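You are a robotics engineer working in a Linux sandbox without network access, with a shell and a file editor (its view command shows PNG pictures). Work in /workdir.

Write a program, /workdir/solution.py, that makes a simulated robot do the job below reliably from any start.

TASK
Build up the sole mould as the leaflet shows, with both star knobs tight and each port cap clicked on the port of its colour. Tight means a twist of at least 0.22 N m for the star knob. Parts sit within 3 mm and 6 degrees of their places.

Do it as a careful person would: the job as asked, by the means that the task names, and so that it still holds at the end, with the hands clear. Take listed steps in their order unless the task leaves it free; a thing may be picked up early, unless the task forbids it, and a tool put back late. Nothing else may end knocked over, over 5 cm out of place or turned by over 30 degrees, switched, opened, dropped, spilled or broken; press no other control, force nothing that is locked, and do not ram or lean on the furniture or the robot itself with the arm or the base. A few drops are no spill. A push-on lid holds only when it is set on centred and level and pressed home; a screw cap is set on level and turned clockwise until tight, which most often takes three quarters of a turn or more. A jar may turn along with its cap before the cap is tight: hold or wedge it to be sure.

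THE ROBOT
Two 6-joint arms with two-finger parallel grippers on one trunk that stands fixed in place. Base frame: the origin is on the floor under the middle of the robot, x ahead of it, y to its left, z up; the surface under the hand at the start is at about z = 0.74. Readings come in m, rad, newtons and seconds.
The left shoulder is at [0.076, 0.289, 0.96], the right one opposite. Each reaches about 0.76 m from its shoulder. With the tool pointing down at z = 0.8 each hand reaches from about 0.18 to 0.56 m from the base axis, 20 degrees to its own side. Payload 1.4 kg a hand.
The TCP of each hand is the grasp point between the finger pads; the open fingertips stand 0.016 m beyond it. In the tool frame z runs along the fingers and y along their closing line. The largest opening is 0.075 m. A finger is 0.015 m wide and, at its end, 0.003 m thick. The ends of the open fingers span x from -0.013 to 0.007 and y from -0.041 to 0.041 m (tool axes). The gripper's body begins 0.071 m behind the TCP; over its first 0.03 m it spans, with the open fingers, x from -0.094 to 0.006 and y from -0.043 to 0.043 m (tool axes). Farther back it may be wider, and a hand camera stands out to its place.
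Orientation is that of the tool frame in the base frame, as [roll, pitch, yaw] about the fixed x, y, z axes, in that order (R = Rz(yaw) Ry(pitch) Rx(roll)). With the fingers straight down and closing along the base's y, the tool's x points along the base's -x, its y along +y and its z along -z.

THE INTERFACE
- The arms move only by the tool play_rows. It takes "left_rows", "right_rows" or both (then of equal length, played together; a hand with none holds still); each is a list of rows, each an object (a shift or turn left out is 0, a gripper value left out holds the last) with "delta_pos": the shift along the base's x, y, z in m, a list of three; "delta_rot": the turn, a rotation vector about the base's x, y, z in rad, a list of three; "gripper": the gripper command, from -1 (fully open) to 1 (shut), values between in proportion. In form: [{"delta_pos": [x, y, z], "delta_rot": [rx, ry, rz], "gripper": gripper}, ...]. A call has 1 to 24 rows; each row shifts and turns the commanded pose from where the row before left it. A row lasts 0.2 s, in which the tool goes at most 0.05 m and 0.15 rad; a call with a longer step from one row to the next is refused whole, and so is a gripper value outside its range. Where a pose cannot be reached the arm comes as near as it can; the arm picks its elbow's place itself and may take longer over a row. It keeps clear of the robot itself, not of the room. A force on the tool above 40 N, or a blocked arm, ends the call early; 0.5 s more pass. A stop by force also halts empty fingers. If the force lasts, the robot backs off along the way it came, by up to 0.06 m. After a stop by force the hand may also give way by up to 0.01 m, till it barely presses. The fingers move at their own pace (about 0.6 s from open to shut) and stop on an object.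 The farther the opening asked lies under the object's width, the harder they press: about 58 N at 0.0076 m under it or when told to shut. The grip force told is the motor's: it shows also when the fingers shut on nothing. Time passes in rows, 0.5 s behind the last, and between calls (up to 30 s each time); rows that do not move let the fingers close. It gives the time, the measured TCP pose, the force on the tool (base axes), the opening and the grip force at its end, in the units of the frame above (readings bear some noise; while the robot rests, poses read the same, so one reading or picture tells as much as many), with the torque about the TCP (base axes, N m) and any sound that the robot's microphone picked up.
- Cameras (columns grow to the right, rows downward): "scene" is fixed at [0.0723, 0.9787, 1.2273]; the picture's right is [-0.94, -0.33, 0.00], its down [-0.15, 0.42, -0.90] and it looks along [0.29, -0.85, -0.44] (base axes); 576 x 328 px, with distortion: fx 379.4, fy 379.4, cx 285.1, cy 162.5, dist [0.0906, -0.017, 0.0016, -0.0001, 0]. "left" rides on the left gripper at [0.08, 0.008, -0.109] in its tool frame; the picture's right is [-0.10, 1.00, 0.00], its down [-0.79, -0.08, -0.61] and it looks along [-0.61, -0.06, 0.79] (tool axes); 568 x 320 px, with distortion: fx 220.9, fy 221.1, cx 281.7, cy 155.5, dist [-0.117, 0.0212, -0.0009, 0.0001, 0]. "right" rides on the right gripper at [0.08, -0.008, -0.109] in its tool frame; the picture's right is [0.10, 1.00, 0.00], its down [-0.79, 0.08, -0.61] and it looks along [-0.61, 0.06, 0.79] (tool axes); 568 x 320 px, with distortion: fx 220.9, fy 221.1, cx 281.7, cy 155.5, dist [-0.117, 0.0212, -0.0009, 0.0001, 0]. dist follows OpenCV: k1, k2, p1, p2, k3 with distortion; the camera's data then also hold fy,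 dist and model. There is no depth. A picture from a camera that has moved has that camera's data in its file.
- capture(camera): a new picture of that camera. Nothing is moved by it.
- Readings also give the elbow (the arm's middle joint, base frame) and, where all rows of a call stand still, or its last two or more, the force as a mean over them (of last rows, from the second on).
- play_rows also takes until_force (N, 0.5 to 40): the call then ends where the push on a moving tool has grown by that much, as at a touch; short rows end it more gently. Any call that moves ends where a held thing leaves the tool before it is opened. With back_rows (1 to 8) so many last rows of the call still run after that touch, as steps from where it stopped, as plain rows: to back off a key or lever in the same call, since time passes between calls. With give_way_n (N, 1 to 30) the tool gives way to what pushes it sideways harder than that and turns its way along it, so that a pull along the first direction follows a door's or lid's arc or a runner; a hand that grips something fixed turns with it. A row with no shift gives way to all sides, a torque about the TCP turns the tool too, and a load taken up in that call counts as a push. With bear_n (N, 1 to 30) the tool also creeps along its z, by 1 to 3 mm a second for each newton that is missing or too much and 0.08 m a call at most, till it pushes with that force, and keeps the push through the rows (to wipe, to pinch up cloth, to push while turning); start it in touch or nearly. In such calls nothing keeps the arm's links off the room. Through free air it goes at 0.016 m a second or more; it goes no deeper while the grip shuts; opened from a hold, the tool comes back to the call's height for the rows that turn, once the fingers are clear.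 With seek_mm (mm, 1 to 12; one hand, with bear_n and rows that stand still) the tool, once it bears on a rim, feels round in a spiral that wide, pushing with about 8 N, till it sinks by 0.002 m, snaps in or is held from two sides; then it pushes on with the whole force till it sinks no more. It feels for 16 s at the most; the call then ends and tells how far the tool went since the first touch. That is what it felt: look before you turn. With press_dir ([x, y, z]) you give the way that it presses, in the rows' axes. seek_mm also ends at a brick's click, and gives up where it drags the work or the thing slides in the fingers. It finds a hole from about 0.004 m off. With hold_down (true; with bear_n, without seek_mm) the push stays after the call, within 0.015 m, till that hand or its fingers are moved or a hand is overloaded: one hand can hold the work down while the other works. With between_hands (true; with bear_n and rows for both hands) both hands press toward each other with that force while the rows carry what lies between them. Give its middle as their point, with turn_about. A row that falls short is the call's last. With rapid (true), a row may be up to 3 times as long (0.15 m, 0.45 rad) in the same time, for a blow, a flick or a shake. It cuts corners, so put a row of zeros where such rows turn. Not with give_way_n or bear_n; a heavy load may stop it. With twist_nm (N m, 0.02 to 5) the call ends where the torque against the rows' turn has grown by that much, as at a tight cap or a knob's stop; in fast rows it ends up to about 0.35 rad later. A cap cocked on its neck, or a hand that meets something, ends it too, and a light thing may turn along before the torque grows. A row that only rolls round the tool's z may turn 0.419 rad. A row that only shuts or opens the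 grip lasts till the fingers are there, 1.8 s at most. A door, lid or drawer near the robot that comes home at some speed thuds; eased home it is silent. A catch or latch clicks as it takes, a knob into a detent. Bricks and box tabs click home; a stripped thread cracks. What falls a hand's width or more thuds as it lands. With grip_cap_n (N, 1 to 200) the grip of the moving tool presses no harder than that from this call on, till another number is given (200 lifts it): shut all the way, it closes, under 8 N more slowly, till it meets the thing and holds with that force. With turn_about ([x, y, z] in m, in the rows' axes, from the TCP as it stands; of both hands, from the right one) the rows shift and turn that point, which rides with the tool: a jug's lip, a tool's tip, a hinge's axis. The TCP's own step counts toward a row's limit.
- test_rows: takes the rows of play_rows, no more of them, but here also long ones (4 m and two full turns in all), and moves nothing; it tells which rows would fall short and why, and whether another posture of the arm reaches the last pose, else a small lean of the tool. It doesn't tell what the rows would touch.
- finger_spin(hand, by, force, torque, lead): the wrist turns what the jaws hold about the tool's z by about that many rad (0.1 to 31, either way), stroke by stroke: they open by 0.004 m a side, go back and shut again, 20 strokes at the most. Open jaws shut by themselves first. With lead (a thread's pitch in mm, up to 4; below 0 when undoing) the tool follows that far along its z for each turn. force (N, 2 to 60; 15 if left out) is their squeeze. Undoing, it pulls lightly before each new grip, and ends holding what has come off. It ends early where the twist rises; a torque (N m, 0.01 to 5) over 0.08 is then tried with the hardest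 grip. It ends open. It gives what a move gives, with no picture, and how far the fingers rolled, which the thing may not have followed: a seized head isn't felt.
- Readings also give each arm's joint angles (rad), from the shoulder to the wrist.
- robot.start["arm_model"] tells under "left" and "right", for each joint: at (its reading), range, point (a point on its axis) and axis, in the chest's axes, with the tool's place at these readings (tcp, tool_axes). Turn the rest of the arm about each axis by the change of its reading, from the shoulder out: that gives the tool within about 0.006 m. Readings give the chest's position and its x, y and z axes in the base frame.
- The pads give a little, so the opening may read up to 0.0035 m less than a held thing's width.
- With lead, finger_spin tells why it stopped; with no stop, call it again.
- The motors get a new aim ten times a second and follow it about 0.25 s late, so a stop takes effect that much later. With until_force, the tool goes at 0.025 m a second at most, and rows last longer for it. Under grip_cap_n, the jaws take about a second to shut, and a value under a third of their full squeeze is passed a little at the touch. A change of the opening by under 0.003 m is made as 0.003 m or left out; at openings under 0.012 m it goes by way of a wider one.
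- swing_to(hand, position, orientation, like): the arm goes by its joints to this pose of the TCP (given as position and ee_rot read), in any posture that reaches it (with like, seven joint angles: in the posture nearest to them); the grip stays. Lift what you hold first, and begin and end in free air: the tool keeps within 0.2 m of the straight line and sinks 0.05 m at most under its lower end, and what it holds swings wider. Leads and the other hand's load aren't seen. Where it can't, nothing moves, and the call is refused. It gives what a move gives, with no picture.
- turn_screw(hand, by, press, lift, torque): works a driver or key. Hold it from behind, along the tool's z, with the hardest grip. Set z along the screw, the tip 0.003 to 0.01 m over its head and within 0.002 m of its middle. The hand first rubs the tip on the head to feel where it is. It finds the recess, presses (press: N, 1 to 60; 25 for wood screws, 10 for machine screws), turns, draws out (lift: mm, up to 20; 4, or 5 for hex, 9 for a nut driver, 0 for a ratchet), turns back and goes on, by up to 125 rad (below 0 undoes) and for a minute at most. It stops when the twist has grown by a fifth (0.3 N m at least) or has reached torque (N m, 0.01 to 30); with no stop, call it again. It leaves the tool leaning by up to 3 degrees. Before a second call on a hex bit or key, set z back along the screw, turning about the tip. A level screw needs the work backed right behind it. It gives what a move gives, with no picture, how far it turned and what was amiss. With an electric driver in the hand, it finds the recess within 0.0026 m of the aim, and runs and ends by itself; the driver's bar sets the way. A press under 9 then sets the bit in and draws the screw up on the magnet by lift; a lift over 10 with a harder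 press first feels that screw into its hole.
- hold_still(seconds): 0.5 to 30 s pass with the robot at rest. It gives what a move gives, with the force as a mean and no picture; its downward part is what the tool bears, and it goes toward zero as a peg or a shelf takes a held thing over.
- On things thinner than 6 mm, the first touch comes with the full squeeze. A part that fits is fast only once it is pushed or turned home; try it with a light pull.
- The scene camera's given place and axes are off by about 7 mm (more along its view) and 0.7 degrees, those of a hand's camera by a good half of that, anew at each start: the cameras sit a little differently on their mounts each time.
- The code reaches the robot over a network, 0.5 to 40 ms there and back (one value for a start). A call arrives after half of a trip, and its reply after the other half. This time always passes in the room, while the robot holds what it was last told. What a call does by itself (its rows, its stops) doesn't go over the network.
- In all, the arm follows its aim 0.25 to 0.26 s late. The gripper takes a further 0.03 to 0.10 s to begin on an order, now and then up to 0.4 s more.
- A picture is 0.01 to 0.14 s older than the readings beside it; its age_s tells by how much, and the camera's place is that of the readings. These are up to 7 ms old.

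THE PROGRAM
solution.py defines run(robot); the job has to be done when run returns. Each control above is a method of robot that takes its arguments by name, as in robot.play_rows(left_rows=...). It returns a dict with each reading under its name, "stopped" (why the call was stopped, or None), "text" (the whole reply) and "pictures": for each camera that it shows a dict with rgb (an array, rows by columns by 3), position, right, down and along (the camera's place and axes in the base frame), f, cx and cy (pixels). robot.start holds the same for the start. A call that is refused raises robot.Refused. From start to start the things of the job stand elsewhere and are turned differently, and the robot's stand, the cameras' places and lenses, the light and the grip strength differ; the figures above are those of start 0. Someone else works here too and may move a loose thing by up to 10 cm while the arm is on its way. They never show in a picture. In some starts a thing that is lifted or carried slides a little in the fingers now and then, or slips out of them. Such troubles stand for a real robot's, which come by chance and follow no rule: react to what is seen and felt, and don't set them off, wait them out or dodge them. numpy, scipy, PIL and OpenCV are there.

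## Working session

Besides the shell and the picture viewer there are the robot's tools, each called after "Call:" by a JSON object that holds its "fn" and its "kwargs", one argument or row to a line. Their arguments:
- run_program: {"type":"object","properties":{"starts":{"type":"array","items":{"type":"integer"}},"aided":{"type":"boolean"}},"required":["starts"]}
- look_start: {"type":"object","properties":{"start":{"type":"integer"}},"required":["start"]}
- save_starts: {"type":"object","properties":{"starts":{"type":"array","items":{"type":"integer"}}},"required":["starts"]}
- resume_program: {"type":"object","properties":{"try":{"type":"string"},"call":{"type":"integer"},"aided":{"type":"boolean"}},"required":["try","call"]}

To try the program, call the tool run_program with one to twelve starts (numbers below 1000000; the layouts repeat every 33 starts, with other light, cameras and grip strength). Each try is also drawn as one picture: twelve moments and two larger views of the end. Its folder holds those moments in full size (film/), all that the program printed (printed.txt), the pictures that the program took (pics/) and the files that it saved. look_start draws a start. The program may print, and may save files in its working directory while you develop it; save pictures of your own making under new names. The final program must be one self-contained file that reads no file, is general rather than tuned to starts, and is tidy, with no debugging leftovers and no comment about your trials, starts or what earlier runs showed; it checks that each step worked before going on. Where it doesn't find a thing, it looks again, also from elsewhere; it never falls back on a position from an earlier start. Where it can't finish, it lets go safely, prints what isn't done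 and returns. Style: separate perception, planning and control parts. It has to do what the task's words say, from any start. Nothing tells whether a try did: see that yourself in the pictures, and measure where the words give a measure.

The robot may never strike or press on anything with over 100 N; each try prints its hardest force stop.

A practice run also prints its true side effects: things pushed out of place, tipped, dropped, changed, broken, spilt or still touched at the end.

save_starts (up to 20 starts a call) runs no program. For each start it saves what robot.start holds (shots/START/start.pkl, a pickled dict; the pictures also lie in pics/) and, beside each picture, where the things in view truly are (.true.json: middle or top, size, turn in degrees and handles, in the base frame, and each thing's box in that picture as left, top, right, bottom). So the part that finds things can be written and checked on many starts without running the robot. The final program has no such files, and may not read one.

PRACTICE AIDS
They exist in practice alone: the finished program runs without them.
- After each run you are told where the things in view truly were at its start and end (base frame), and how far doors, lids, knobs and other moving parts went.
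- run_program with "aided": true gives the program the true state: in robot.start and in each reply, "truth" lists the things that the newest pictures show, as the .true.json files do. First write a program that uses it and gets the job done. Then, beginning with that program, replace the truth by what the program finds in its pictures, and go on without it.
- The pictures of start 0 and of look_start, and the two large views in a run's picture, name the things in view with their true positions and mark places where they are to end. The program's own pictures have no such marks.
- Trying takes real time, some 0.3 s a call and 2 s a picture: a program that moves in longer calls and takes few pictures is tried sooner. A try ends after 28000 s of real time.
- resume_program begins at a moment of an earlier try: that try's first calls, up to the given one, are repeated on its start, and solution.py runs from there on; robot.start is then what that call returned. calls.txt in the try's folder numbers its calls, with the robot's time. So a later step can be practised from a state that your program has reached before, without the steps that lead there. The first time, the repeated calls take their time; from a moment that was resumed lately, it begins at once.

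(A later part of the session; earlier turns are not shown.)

View /workdir/v/a.png

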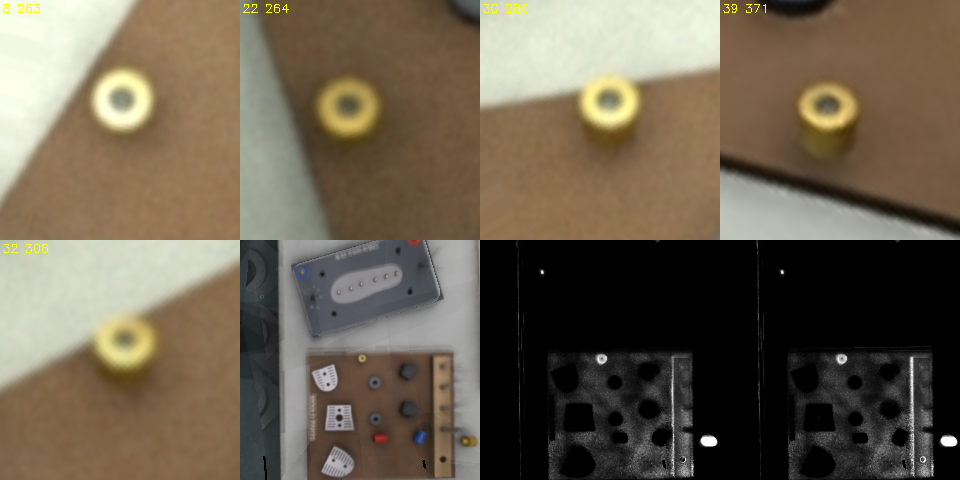

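```bash
cd /workdir && wc -l src/*.py && cat build.sh sub.py stub.py && cat src/a_geometry.py src/b_robot.py
```

```text
   159 src/a_geometry.py
   189 src/b_robot.py
   222 src/c_mould.py
   351 src/d_vision.py
   593 src/e_scene.py
   298 src/f_planning.py
   220 src/g_control.py
   521 src/h_job.py
  2553 total
#!/bin/bash
cd /workdir; cat src/*.py > sol.py
def sub(f,a,b):
    f='/workdir/src/'+f+'.py' if '.' not in f else f
    s=open(f).read(); assert s.count(a)==1,(f,a,s.count(a)); open(f,'w').write(s.replace(a,b))
import sys; sys.path.insert(0,'/workdir')
from devrun import *
def run(robot): full(robot)
"""Builds up the sole mould with two arms and their hand cameras.

The file has five parts: geometry, models (robot and mould), perception, planning and control,
followed by the job itself. Lengths are metres unless multiplied by MM; poses are 4x4 matrices.
"""
import copy
import functools
import itertools
from collections import namedtuple

import cv2
import numpy as np
from scipy.interpolate import CubicSpline
from scipy.spatial import ConvexHull
from scipy.spatial.transform import Rotation

MM = 1e-3
DEG = np.pi / 180
HANDS = ('left', 'right')
TABLE = 0.74


class Trouble(Exception):
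    """A step did not work out."""


# ======================================================================================
# Geometry
# ======================================================================================

def pose(rotation=np.eye(3), position=(0, 0, 0)):
    T = np.eye(4)
    T[:3, :3], T[:3, 3] = rotation, position
    return T


def shift(x=0., y=0., z=0.):
    return pose(position=(x, y, z))


def turn(axis, angle):
    """Rotation about the x (0), y (1) or z (2) axis."""
    T, i, j = np.eye(4), (axis + 1) % 3, (axis + 2) % 3
    T[i, i] = T[j, j] = np.cos(angle)
    T[j, i], T[i, j] = np.sin(angle), -np.sin(angle)
    return T


def flat(x, y, z, yaw):
    return shift(x, y, z) @ turn(2, yaw)


def yaw_of(T):
    return np.arctan2(T[1, 0], T[0, 0])


def lean_of(T):
    """Angle between a frame's z axis and the vertical."""
    return np.arccos(np.clip(T[2, 2], -1, 1))


def inv(T):
    return pose(T[:3, :3].T, -T[:3, :3].T @ T[:3, 3])


def apply(T, points):
    return np.asarray(points, float) @ T[:3, :3].T + T[:3, 3]


def from_twist(v):
    return pose(cv2.Rodrigues(np.array(v[3:], float))[0], v[:3])


def to_twist(T):
    return np.r_[T[:3, 3], Rotation.from_matrix(T[:3, :3]).as_rotvec()]


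def adjoint(T):
    """Carries a twist (shift, turn) from frame T into T's parent frame."""
    R, (x, y, z) = T[:3, :3], T[:3, 3]
    A = np.zeros((6, 6))
    A[:3, :3] = A[3:, 3:] = R
    A[:3, 3:] = np.array([[0, -z, y], [z, 0, -x], [-y, x, 0]]) @ R
    return A


def difference(goal, T):
    """Shift and rotation vector, both in the parent's axes, that take T to goal."""
    return np.r_[goal[:3, 3] - T[:3, 3], to_twist(goal @ inv(T))[3:]]


def displaced(T, step):
    """The inverse of difference()."""
    return pose(from_twist(step)[:3, :3] @ T[:3, :3], T[:3, 3] + step[:3])


def spread(mm, degrees):
    """Covariance of a twist from standard deviations, one or three of each kind."""
    return np.diag(np.r_[np.ones(3) * mm * MM, np.ones(3) * degrees * DEG] ** 2)


def unit(v):
    return v / (np.linalg.norm(v, axis=-1, keepdims=True) + 1e-12)


def norm(v):
    return np.linalg.norm(v, axis=-1)


def circle(x, y, radius, n=16):
    a = np.arange(n) * 2 * np.pi / n
    return np.c_[x + radius * np.cos(a), y + radius * np.sin(a)]


def box(x0, x1, y0, y1):
    return np.array([(x0, y0), (x1, y0), (x1, y1), (x0, y1)], float)


def along(points, step, closed=True):
    """Points about one step apart on a polyline, with their tangents."""
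    points = np.asarray(points, float)
    ends = np.roll(points, -1, 0) if closed else points[1:]
    samples = [(a + (b - a) * (k + .5) / n, unit(b - a)) for a, b in zip(points, ends)
               for n in [max(1, round(norm(b - a) / step))] for k in range(n)]
    return np.array([s[0] for s in samples]), np.array([s[1] for s in samples])


class Solids:
    """A union of convex solids, each given as planes n.x + d <= 0."""

    def __init__(self, pieces):
        self.pieces = list(pieces)
        self.planes = np.vstack(self.pieces) if self.pieces else np.array([[0, 0, 1, 1e3]])
        self.firsts = np.cumsum([0] + [len(p) for p in self.pieces[:-1]])

    def __add__(self, other):
        return Solids(self.pieces + other.pieces)

    def placed(self, T, grown=0.):
        return Solids(p @ inv(T) - (0, 0, 0, grown) for p in self.pieces)

    def distance(self, points):
        """A lower bound of each point's distance; negative inside."""
        heights = points @ self.planes[:, :3].T + self.planes[:, 3]
        return np.maximum.reduceat(heights, self.firsts, axis=-1).min(-1)

    def hide(self, points, eye):
        """Whether the straight way from each point to the eye passes through a solid."""
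        here = points @ self.planes[:, :3].T + self.planes[:, 3]
        rate = self.planes @ np.r_[eye, 1] - here + 1e-12
        crossing = -here / rate
        enters = np.maximum.reduceat(np.where(rate < 0, crossing, 0), self.firsts, axis=1)
        leaves = np.minimum.reduceat(np.where(rate > 0, crossing, 1), self.firsts, axis=1)
        return (np.maximum(enters, 0) < np.minimum(leaves, 1)).any(1)


def hull(points):
    """The planes of the convex hull of some points."""
    return np.unique(ConvexHull(points).equations.round(7), axis=0)


# ======================================================================================
# Models
# ======================================================================================

class Shape:
    """A rigid body: solids for clearance and occlusion, edges for fitting. Built in mm."""

    def __init__(self):
        self.solids = Solids([])
        self.corners = []
        self.edges = np.zeros((0, 13))      # point, tangent, both face normals, crease shows
        self.barrels = []                   # x, y, radius, bottom, top of round sides

    def solid(self, corners):
        self.corners.append(np.array(corners) * MM)
        self.solids += Solids([hull(self.corners[-1])])
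        return self

    def edge(self, points, tangents, one, other, crease):
        n = len(points)
        faces = [np.broadcast_to(f, (n, 3)) for f in (one, other)]
        self.edges = np.vstack([self.edges, np.c_[points * MM, tangents, *faces, np.full(n, crease)]])
        return self

    def rim(self, outline, z, step, up=1, crease=True, closed=True):
        """The edge of a level face; the outline runs anticlockwise round the material."""
        points, tangents = along(np.c_[outline, np.full(len(outline), z)], step, closed)
        return self.edge(points, tangents, (0, 0, up), np.cross(tangents, (0, 0, 1)), crease)

    def hole(self, x, y, radius, z, up=1):
        return self.rim(circle(x, y, radius * 1.035, 12)[::-1], z, 99, up)

    def block(self, outline, bottom, top):
        return self.solid([(*p, z) for p in outline for z in (bottom, top)])

    def prism(self, outline, bottom, top, step, crease=True):
        self.rim(outline, top, step, 1, crease).rim(outline, bottom, step, -1, crease)
        return self.block(outline, bottom, top)

    def cylinder(self, radius, bottom, top, lower=(0, 0), upper=(0, 0), x=0, y=0):
        """A cylinder whose ends may be chamfered, each by a width and a height."""
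        profile = [(0, bottom), (radius - lower[0], bottom), (radius, bottom + lower[1]),
                   (radius, top - upper[1]), (radius - upper[0], top), (0, top)]
        profile = np.array(list(dict.fromkeys(profile)), float)
        normals, ring = unit(np.diff(profile, axis=0))[:, ::-1] * (1, -1), circle(0, 0, 1, 8 + 2 * int(radius))
        for (r, z), *faces in zip(profile[1:-1], normals, normals[1:]):
            self.edge(np.c_[r * ring + (x, y), z + 0 * ring[:, 0]], np.c_[ring[:, ::-1] * (-1, 1), 0 * ring[:, 0]],
                      *(np.c_[out * ring, up + 0 * ring[:, 0]] for out, up in faces), False)
        self.barrels.append(np.array([x, y, radius, bottom + lower[1], top - upper[1]]) * MM)
        return self.solid([(*p, z) for r, z in profile[1:-1] for p in circle(x, y, r, 10)])

    def outline(self, eye):
        """Points and tangents of the edges that an eye, given in the body's frame, can see."""
        e = self.edges
        one, other = (((eye - e[:, :3]) * e[:, k:k + 3]).sum(1) > 0 for k in (6, 9))
        rows = [e[(one != other) | (one & other & (e[:, 12] > 0)), :6]]
        for x, y, radius, bottom, top in self.barrels:
            away = eye[:2] - (x, y)
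            if norm(away) > 1.5 * radius:
                n = max(1, int((top - bottom) / (3 * MM)))
                for side in (-1, 1):
                    a = np.arctan2(away[1], away[0]) + side * np.arccos(radius / norm(away))
                    rows.append([(x + radius * np.cos(a), y + radius * np.sin(a),
                                  bottom + (top - bottom) * (k + .5) / n, 0, 0, 1) for k in range(n)])
        rows = np.vstack(rows)
        rows = rows[~self.solids.placed(np.eye(4), -0.5 * MM).hide(rows[:, :3], eye)]
        return rows[:, :3], rows[:, 3:]


# Sections of a finger in the tool frame: z, back x, front x, thickness (mm).
FINGER = np.array([(15.7, -4.4, 6.5, 2.8), (8.2, -11.4, 6.9, 4.2), (0, -18.4, 7, 5.5), (-10, -27, 7, 7.6),
                   (-20, -37, 7.3, 10.7), (-32, -49, 7.3, 15.9), (-45, -63, 7, 21.7), (-57, -97, 7, 24.4),
                   (-71, -97, 7, 24.4)])
PALM = box(-94, 8, -50, 50), -105, -66
OPEN = 75 * MM


def gripper_shape(width):
    """Fingers and palm at an opening, with the finger edges that the hand's camera sees."""
    shape, half = Shape(), width / MM / 2
    for side in (-1, 1):
        for a, b in ((0, 3), (3, 6), (6, 7), (7, 8)):
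            shape.solid([(x, side * (half + t), z) for z, back, front, thick in FINGER[[a, b]]
                         for x in (back, front) for t in (0, thick)])
        outer = [(6.9, 3.1, 14), (6.8, 4.6, 6), (7.2, 5.8, -2), (6.5, 7.6, -10), (7.4, 10.7, -20),
                 (7.3, 15.9, -32), (7, 21.7, -45)]
        inner = [(2.7, 0, 15.8), (-4.4, 0, 15.7), (-11.4, 0, 8.2), (-18.4, 0, -.1), (-24.1, 0, -11.4)]
        for line in (outer, inner, [(6.8, .6, 15.4), (6.9, 2.5, 15.4)]):
            points = (np.array(line) + (0, half, 0)) * (1, side, 1)
            shape.edge(*along(points, 3, False), (1, 0, 0), (1, 0, 0), True)
    return shape.block(*PALM)


@functools.lru_cache(32)
def gripper_skin(width):
    """Points on the fingers, the palm, the wrist and the camera, dense enough to test clearance with."""
    points, body = [], box(-97, 10, -46, 46)
    for z in (15.7, 12, 8, 4, 0, -5, -10, -16, -23, -30, -37, -45, -51, -57, -68):
        back, front, thick = (np.interp(-z, -FINGER[:, 0], FINGER[:, k]) for k in (1, 2, 3))
        corners = [(back, 0), (front, 0), (front, thick), (back, thick * (1 if z < -50 else .6))]
        section = np.vstack([corners, along(corners, 14)[0]]) + (0, width / MM / 2)
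        points += [(x, side * y, z) for x, y in section for side in (-1, 1)]
    points += [(x, y, -66) for x in np.linspace(-98, 10, 10) for y in np.linspace(-45, 45, 9)]
    points += [(*p, z) for p in np.vstack([body, along(body, 16)[0]]) for z in (-85, -105)]
    points += [(*p, z) for p in circle(-44, 0, 40, 14) for z in (-130, -160, -190)]
    points += [(x, y, z) for x, z in ((72, -112), (80, -106), (89, -100), (97, -109), (105, -120), (86, -136), (50, -116),
                                      (30, -116)) for y in (-22, -11, 0, 11, 22)]
    return np.array(points) * MM


class Linkage:
    """The nominal kinematics of one arm, in six joint angles."""
    AXES = (2, 1, 1, 1, 0, 2)
    LINKS = [shift(), shift(.02), shift(z=.264), shift(-.06, 0, .245), shift(z=.0741), shift()]
    TOOL = shift(.0444, 0, .1662)
    MASSES = ((1, (0, 0, .13), 1.2), (2, (-.05, 0, .13), 1.), (3, (0, 0, .04), .45),
              (4, (0, 0, .02), .4), (5, (0, 0, .07), .7))
    LOW = np.array([-1.9, -1.1, .58, -1.5, -1.3, -2.02])
    HIGH = np.array([1.9, 2., 2.85, 1.5, 1.3, 2.02])
    EASE = np.array([.3, .3, .5, .1, .3, .15])
    STRAIN = np.array([1, 1, 6, 1, 1, 1])
    BENT = .85      # the elbow's angle that leaves room for the arm's sag

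    def __init__(self, hand, chest):
        self.origin = np.array(chest) + (.06, .3 if hand == 'left' else -.3, 0)

    def frames(self, q):
        """The frame of every joint, then that of the tool."""
        frames = [shift(*self.origin)]
        for link, axis, angle in zip(self.LINKS, self.AXES, q):
            frames.append(frames[-1] @ link @ turn(axis, angle))
        return frames[1:] + [frames[-1] @ self.TOOL]

    def twists(self, frames):
        """What each joint's turning does, as columns in the base frame."""
        axes = np.array([F[:3, a] for F, a in zip(frames, self.AXES)])
        return np.c_[np.cross([F[:3, 3] for F in frames[:6]], axes), axes].T

    def gravity(self, q, load):
        """The joint torques that the arm's weight and a load at the TCP cause."""
        frames = self.frames(q)
        twists, torque = self.twists(frames), np.zeros(6)
        for k, centre, mass in self.MASSES + ((6, (0, 0, 0), load),):
            x, y, _ = apply(frames[k], centre)
            torque[:k + 1] += np.array([0, 0, -1, -y, x, 0]) @ twists[:, :k + 1] * 9.81 * mass
        return torque

    def angles(self, T):
        """Joint angles for one tool pose or a stack of them, limits aside; NaN out of reach."""
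        R = T[..., :3, :3]
        x, y, z = np.moveaxis(T[..., :3, 3] - R @ self.TOOL[:3, 3] - self.origin, -1, 0)
        q0 = np.arctan2(y, x)
        radial = np.cos(q0)[..., None] * R[..., 0, :] + np.sin(q0)[..., None] * R[..., 1, :]
        across = np.cos(q0)[..., None] * R[..., 1, :] - np.sin(q0)[..., None] * R[..., 0, :]
        pitch = np.arctan2(radial[..., 2], R[..., 2, 2]) % (2 * np.pi)
        upper, fore, wrist = self.LINKS[2][2, 3], self.LINKS[3][:3, 3], self.LINKS[4][2, 3]
        out = np.hypot(x, y) - self.LINKS[1][0, 3] - wrist * np.sin(pitch)
        up = z - wrist * np.cos(pitch)
        c = (out ** 2 + up ** 2 - upper ** 2 - fore @ fore) / (2 * upper * norm(fore))
        bend = np.arccos(np.where(abs(c) <= 1, c, np.nan))
        q1 = np.arctan2(out, up) - np.arctan2(norm(fore) * np.sin(bend), upper + norm(fore) * c)
        q2 = bend - np.arctan2(fore[0], fore[2])
        return np.stack([q0, q1, q2, pitch - q1 - q2, -np.arcsin(np.clip(across[..., 2], -1, 1)),
                         np.arctan2(across[..., 0], across[..., 1])], -1)

    def strain(self, q):
        """A cost for postures near a joint's limit or near full stretch; infinite beyond."""
        room = np.minimum(q - self.LOW, self.HIGH - q)
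        cost = np.maximum(1 - room / self.EASE, 0) ** 2 @ self.STRAIN
        return np.where((room > 0).all(-1), cost, np.inf)

    def raised(self, q, lift):
        """A posture with the tool that much higher, drawn in and tilted where the arm needs it."""
        T, inward = self.frames(q)[-1], -np.array([np.cos(q[0]), np.sin(q[0]), 0])
        for pull in np.arange(0, .2, .005):
            higher = self.angles(shift(*inward * pull) @ shift(z=lift) @ T)
            if higher[2] > min(q[2], self.BENT) - 1e-6:
                return np.clip(higher, np.minimum(self.LOW, q), np.maximum(self.HIGH, q))
        return q


def tool_pose(position, yaw=0., tilt=0., roll=0.):
    """Fingers down, the camera towards the robot at yaw 0; tilt points them away from the camera."""
    return flat(*position, yaw) @ turn(1, np.pi - tilt) @ turn(0, roll)


PLATFORM = Shape().block(box(-150, 161, -460, 460), 800, 862).block(box(-150, 115, -365, 365), 862, 1060)
```

```bash
cd /workdir && cat src/g_control.py
```

```text
# ======================================================================================
# Control
# ======================================================================================

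class Dropped(Trouble):
    """The held part has left the fingers."""


class Blocked(Trouble):
    """A move through free air was stopped."""


def read_pose(reply, hand):
    return pose(Rotation.from_euler('xyz', reply[hand + '_ee_rot']).as_matrix(), reply[hand + '_position'])


def picture_pose(picture):
    left, _, right = np.linalg.svd(np.array([picture['right'], picture['down'], picture['along']], float).T)
    return pose(left @ right, picture['position'])


class Arm:
    """Moves one arm in the calibrated frame.

    In free air, rows are worked out from the readings, which takes up the sag. In touch with the work
    the joints serve as springs: the arm keeps count of its aim, and the aim's lead over the readings
    both sets and tells the forces.
    """
    STIFFNESS = np.array([80., 80., 80., 10., 10., 10.])     # N m per rad
    STIR = 3.       # N

    def __init__(self, robot, hand, calibration):
        self.robot, self.hand, self.calibration = robot, hand, calibration
        self.linkage, self.reply = calibration.linkages[hand], robot.start
        self.load, self.held_width, self.aim, self.snapped = 0., None, None, False

    def note(self, *words):
        self.robot.note(*words)

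    @property
    def posture(self):
        return self.linkage.angles(read_pose(self.reply, self.hand))

    @property
    def tool(self):
        return self.calibration.tool(self.hand, self.posture, self.load)

    @property
    def width(self):
        return self.reply[self.hand + '_grip_width']

    def posture_for(self, T):
        q = self.calibration.angles(self.hand, T, self.load)
        if not np.isfinite(q).all():
            raise Trouble(f'out of reach for the {self.hand} arm')
        return q

    def play(self, steps, opening=None, **options):
        """Plays steps (shift, rotation vector) as rows. Tells why it stopped early, if it did."""
        rows = [{'delta_pos': [float(v) for v in step[:3]], 'delta_rot': [float(v) for v in step[3:]]} for step in steps]
        if opening is not None:
            rows[0]['gripper'] = float(1 - 2 * min(opening, OPEN) / OPEN)
        for first in range(0, len(rows), 24):
            self.reply = self.robot.play_rows(**{self.hand + '_rows': rows[first:first + 24]}, **options)
            self.snapped |= any(sound in self.reply['text'].partition('heard:')[2] for sound in ('snap', 'click'))
            if self.reply['stopped']:
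                self.aim = None
            if self.held_width is not None and self.width < self.held_width - 5 * MM:
                raise Dropped('the part has slipped out')
            if self.reply['stopped']:
                return self.reply['stopped']
        return None

    # ---- in free air -----------------------------------------------------------------------

    def follow(self, postures, pace=1., opening=None):
        """Goes along straight lines in joint space through some postures."""
        postures, self.aim = [self.posture, *postures], None
        fine = np.vstack([np.linspace(a, b, 2 + int(norm(b - a) / .05))[:-1] for a, b in zip(postures, postures[1:])] + [postures[-1]])
        moves = np.array(self.steps_between(fine))
        times = np.r_[0, np.cumsum(np.maximum(norm(moves[:, :3]) / .046, norm(moves[:, 3:]) / .14) / pace + 1e-9)]
        at = np.linspace(0, times[-1], 2 + int(times[-1]))
        stopped = self.play(self.steps_between(np.array([np.interp(at, times, column) for column in fine.T]).T), opening)
        if stopped:
            raise Blocked(f'the {self.hand} arm was stopped: {stopped}')

    def steps_between(self, postures):
        poses = [self.linkage.frames(q)[-1] for q in postures]
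        return [difference(b, a) for a, b in zip(poses, poses[1:])]

    def lift(self, height):
        self.follow([self.linkage.raised(self.posture, height)], .3)

    def line(self, T, stride=15 * MM):
        """Goes straight to a pose."""
        self.aim = None
        self.bear(T, stride=stride)
        self.aim = None

    def settle(self, T, tolerance=.5 * MM, tries=3):
        """Corrects the tool's place until it is near a pose; its height matters less. Gives the miss that is left."""
        before = np.inf
        for _ in range(tries):
            miss = difference(T, self.tool)
            if norm(miss[:3] * (1, 1, .3)) < tolerance and norm(miss[3:]) < tolerance / .07 or norm(miss[:3]) > max(4 * MM, .8 * before):
                break
            self.line(displaced(self.tool, .75 * miss))
            before = norm(miss[:3])
        return norm(difference(T, self.tool)[:3] * (1, 1, .5))

    # ---- in touch ----------------------------------------------------------------------------

    def wound(self, T, force, at=None):
        """The aim that holds the tool at a pose while it exerts a force at a point."""
        q = self.posture_for(T)
        twists = self.linkage.twists(self.calibration.true_frames(self.hand, q, 0))
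        return q + np.r_[force, np.cross(T[:3, 3] if at is None else at, force)] @ twists / self.STIFFNESS

    def bear(self, T, push=0., at=None, stride=3 * MM):
        """Moves the aim to a pose, and beyond it for a push; the push counts from when the arm was last free."""
        start, self.aim = self.posture if self.aim is None else self.aim, self.wound(T, (0, 0, -push), at)
        step, = self.steps_between([start, self.aim])
        count = 1 + int(max(norm(step[:3]) / stride, norm(step[3:]) / min(.08, 10 * stride)))
        return self.play([step / count] * count)

    def lower(self, T, at, force, floor=-np.inf):
        """Lowers the tool towards a pose, or to a floor above it. Gives the height that is left, measured at a point.

        While it sticks it pushes harder, up to the force that a function allows at that height.
        """
        point, push = apply(inv(T), at), 0
        height = apply(self.tool, point)[2] - at[2]
        while height > floor + MM:
            stopped = self.bear(shift(z=max(height - 7 * MM, floor - MM, -3 * MM)) @ T, push, at)
            before, height = height, apply(self.tool, point)[2] - at[2]
            self.note(f'    lower {push:.0f} N', show(difference(self.tool @ shift(*point), T @ shift(*point))), stopped or self.exerts(at)[2].round(1))
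            if stopped or before - height < MM and push >= force(height):
                break
            push += (2 + push / 4) * (before - height < MM)
        return height

    def stir(self, T, at, bias):
        """Lowers the tool to a pose while it pushes this way and that, so that no rim holds the work up.

        The pushes act at a point and lean towards a bias, which is the last of them.
        """
        point, ways = apply(inv(T), at), np.c_[circle(0, 0, self.STIR, 8)[[0, 4, 2, 6, 1, 5, 3, 7]], np.zeros(8)]
        height, stalls = apply(self.tool, point)[2] - at[2], 0
        while height > MM and stalls < 2:
            drops = np.maximum(height - np.linspace(2, 10, len(ways)) * MM, -3 * MM)
            self.wind([self.wound(shift(z=z) @ T, bias + way, at + (0, 0, height)) for z, way in zip(drops, ways)])
            before, height = height, apply(self.tool, point)[2] - at[2]
            stalls = stalls + 1 if before - height < 1.5 * MM else 0
            self.note('    stir', show(difference(self.tool @ shift(*point), T @ shift(*point))), self.aim is not None and self.exerts(at)[:3].round(1))
        self.wind([self.wound(shift(z=height + z) @ T, force, at) for z, force in ((0, 1.5 * bias), (-2 * MM, bias), (-2 * MM, 0 * bias))])

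    def wind(self, aims):
        """Moves the aim through some postures, and dwells at each."""
        aims = [self.posture if self.aim is None else self.aim, *aims]
        self.aim = aims[-1]
        fine = [q for a, b in zip(aims, aims[1:]) for q in [*np.linspace(a, b, 3 + int(norm(b - a) / .2))[1:], b]]
        return self.play(self.steps_between([aims[0], *fine]))

    def sweep(self, poses, push=0., **options):
        """Moves the aim through some poses, one for each row."""
        aims = [self.posture if self.aim is None else self.aim] + [self.wound(T, (0, 0, -push)) for T in poses]
        self.aim = aims[-1]
        return self.play(self.steps_between(aims), **options)

    def twist(self, poses, torque):
        """Turns clockwise through some poses until the torque has grown by so much. Gives the angle, and whether it has."""
        before = yaw_of(self.tool)
        stopped = self.sweep(poses, 1., twist_nm=torque)
        return (before - yaw_of(self.tool) + .5) % (2 * np.pi) - .5, 'torque' in (stopped or '')

    def is_held_down(self):
        """Whether the tool stays where it is under a light pull."""
        self.bear(self.tool)
        T = self.tool
        self.bear(shift(z=6 * MM) @ T, -2.)
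        risen = self.tool[2, 3] - T[2, 3]
        self.note('    pull', risen * 1e3, self.exerts(T[:3, 3])[2], self.reply[self.hand + '_wrist_force'])
        self.bear(T)
        return risen < 3.5 * MM

    def exerts(self, at):
        """The force that the tool exerts, and its moment about a point."""
        twists = self.linkage.twists(self.calibration.true_frames(self.hand, self.posture, 0))
        return np.linalg.solve((adjoint(shift(*-at)) @ twists).T, self.STIFFNESS * (self.aim - self.posture))

    # ---- fingers and camera --------------------------------------------------------------------

    def hold(self, mass):
        """Takes note of a part of that mass between the fingers, or of none."""
        self.held_width, self.load, self.aim = None if mass is None else self.width, mass or 0., None

    def open(self, width=OPEN):
        self.hold(None)
        self.play([np.zeros(6)], width)

    def close(self, force=60):
        self.play([np.zeros(6)], 0., grip_cap_n=force)
        return self.width

    def come_to_rest(self):
        """Waits until the readings stand still; the arm may still be moving when a call returns."""
        for k in range(8):
            before = self.tool
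            self.play([np.zeros(6)])
            if norm(difference(self.tool, before) * (1, 1, 1, .15, .15, .15)) < .5 * MM:
                break
        if k > 1:
            self.note('      waited', k)

    def look(self):
        self.come_to_rest()
        picture = self.robot.capture(camera=self.hand)['pictures'][self.hand]
        return View(picture, self.hand, self.posture, self.width, self.load)
```

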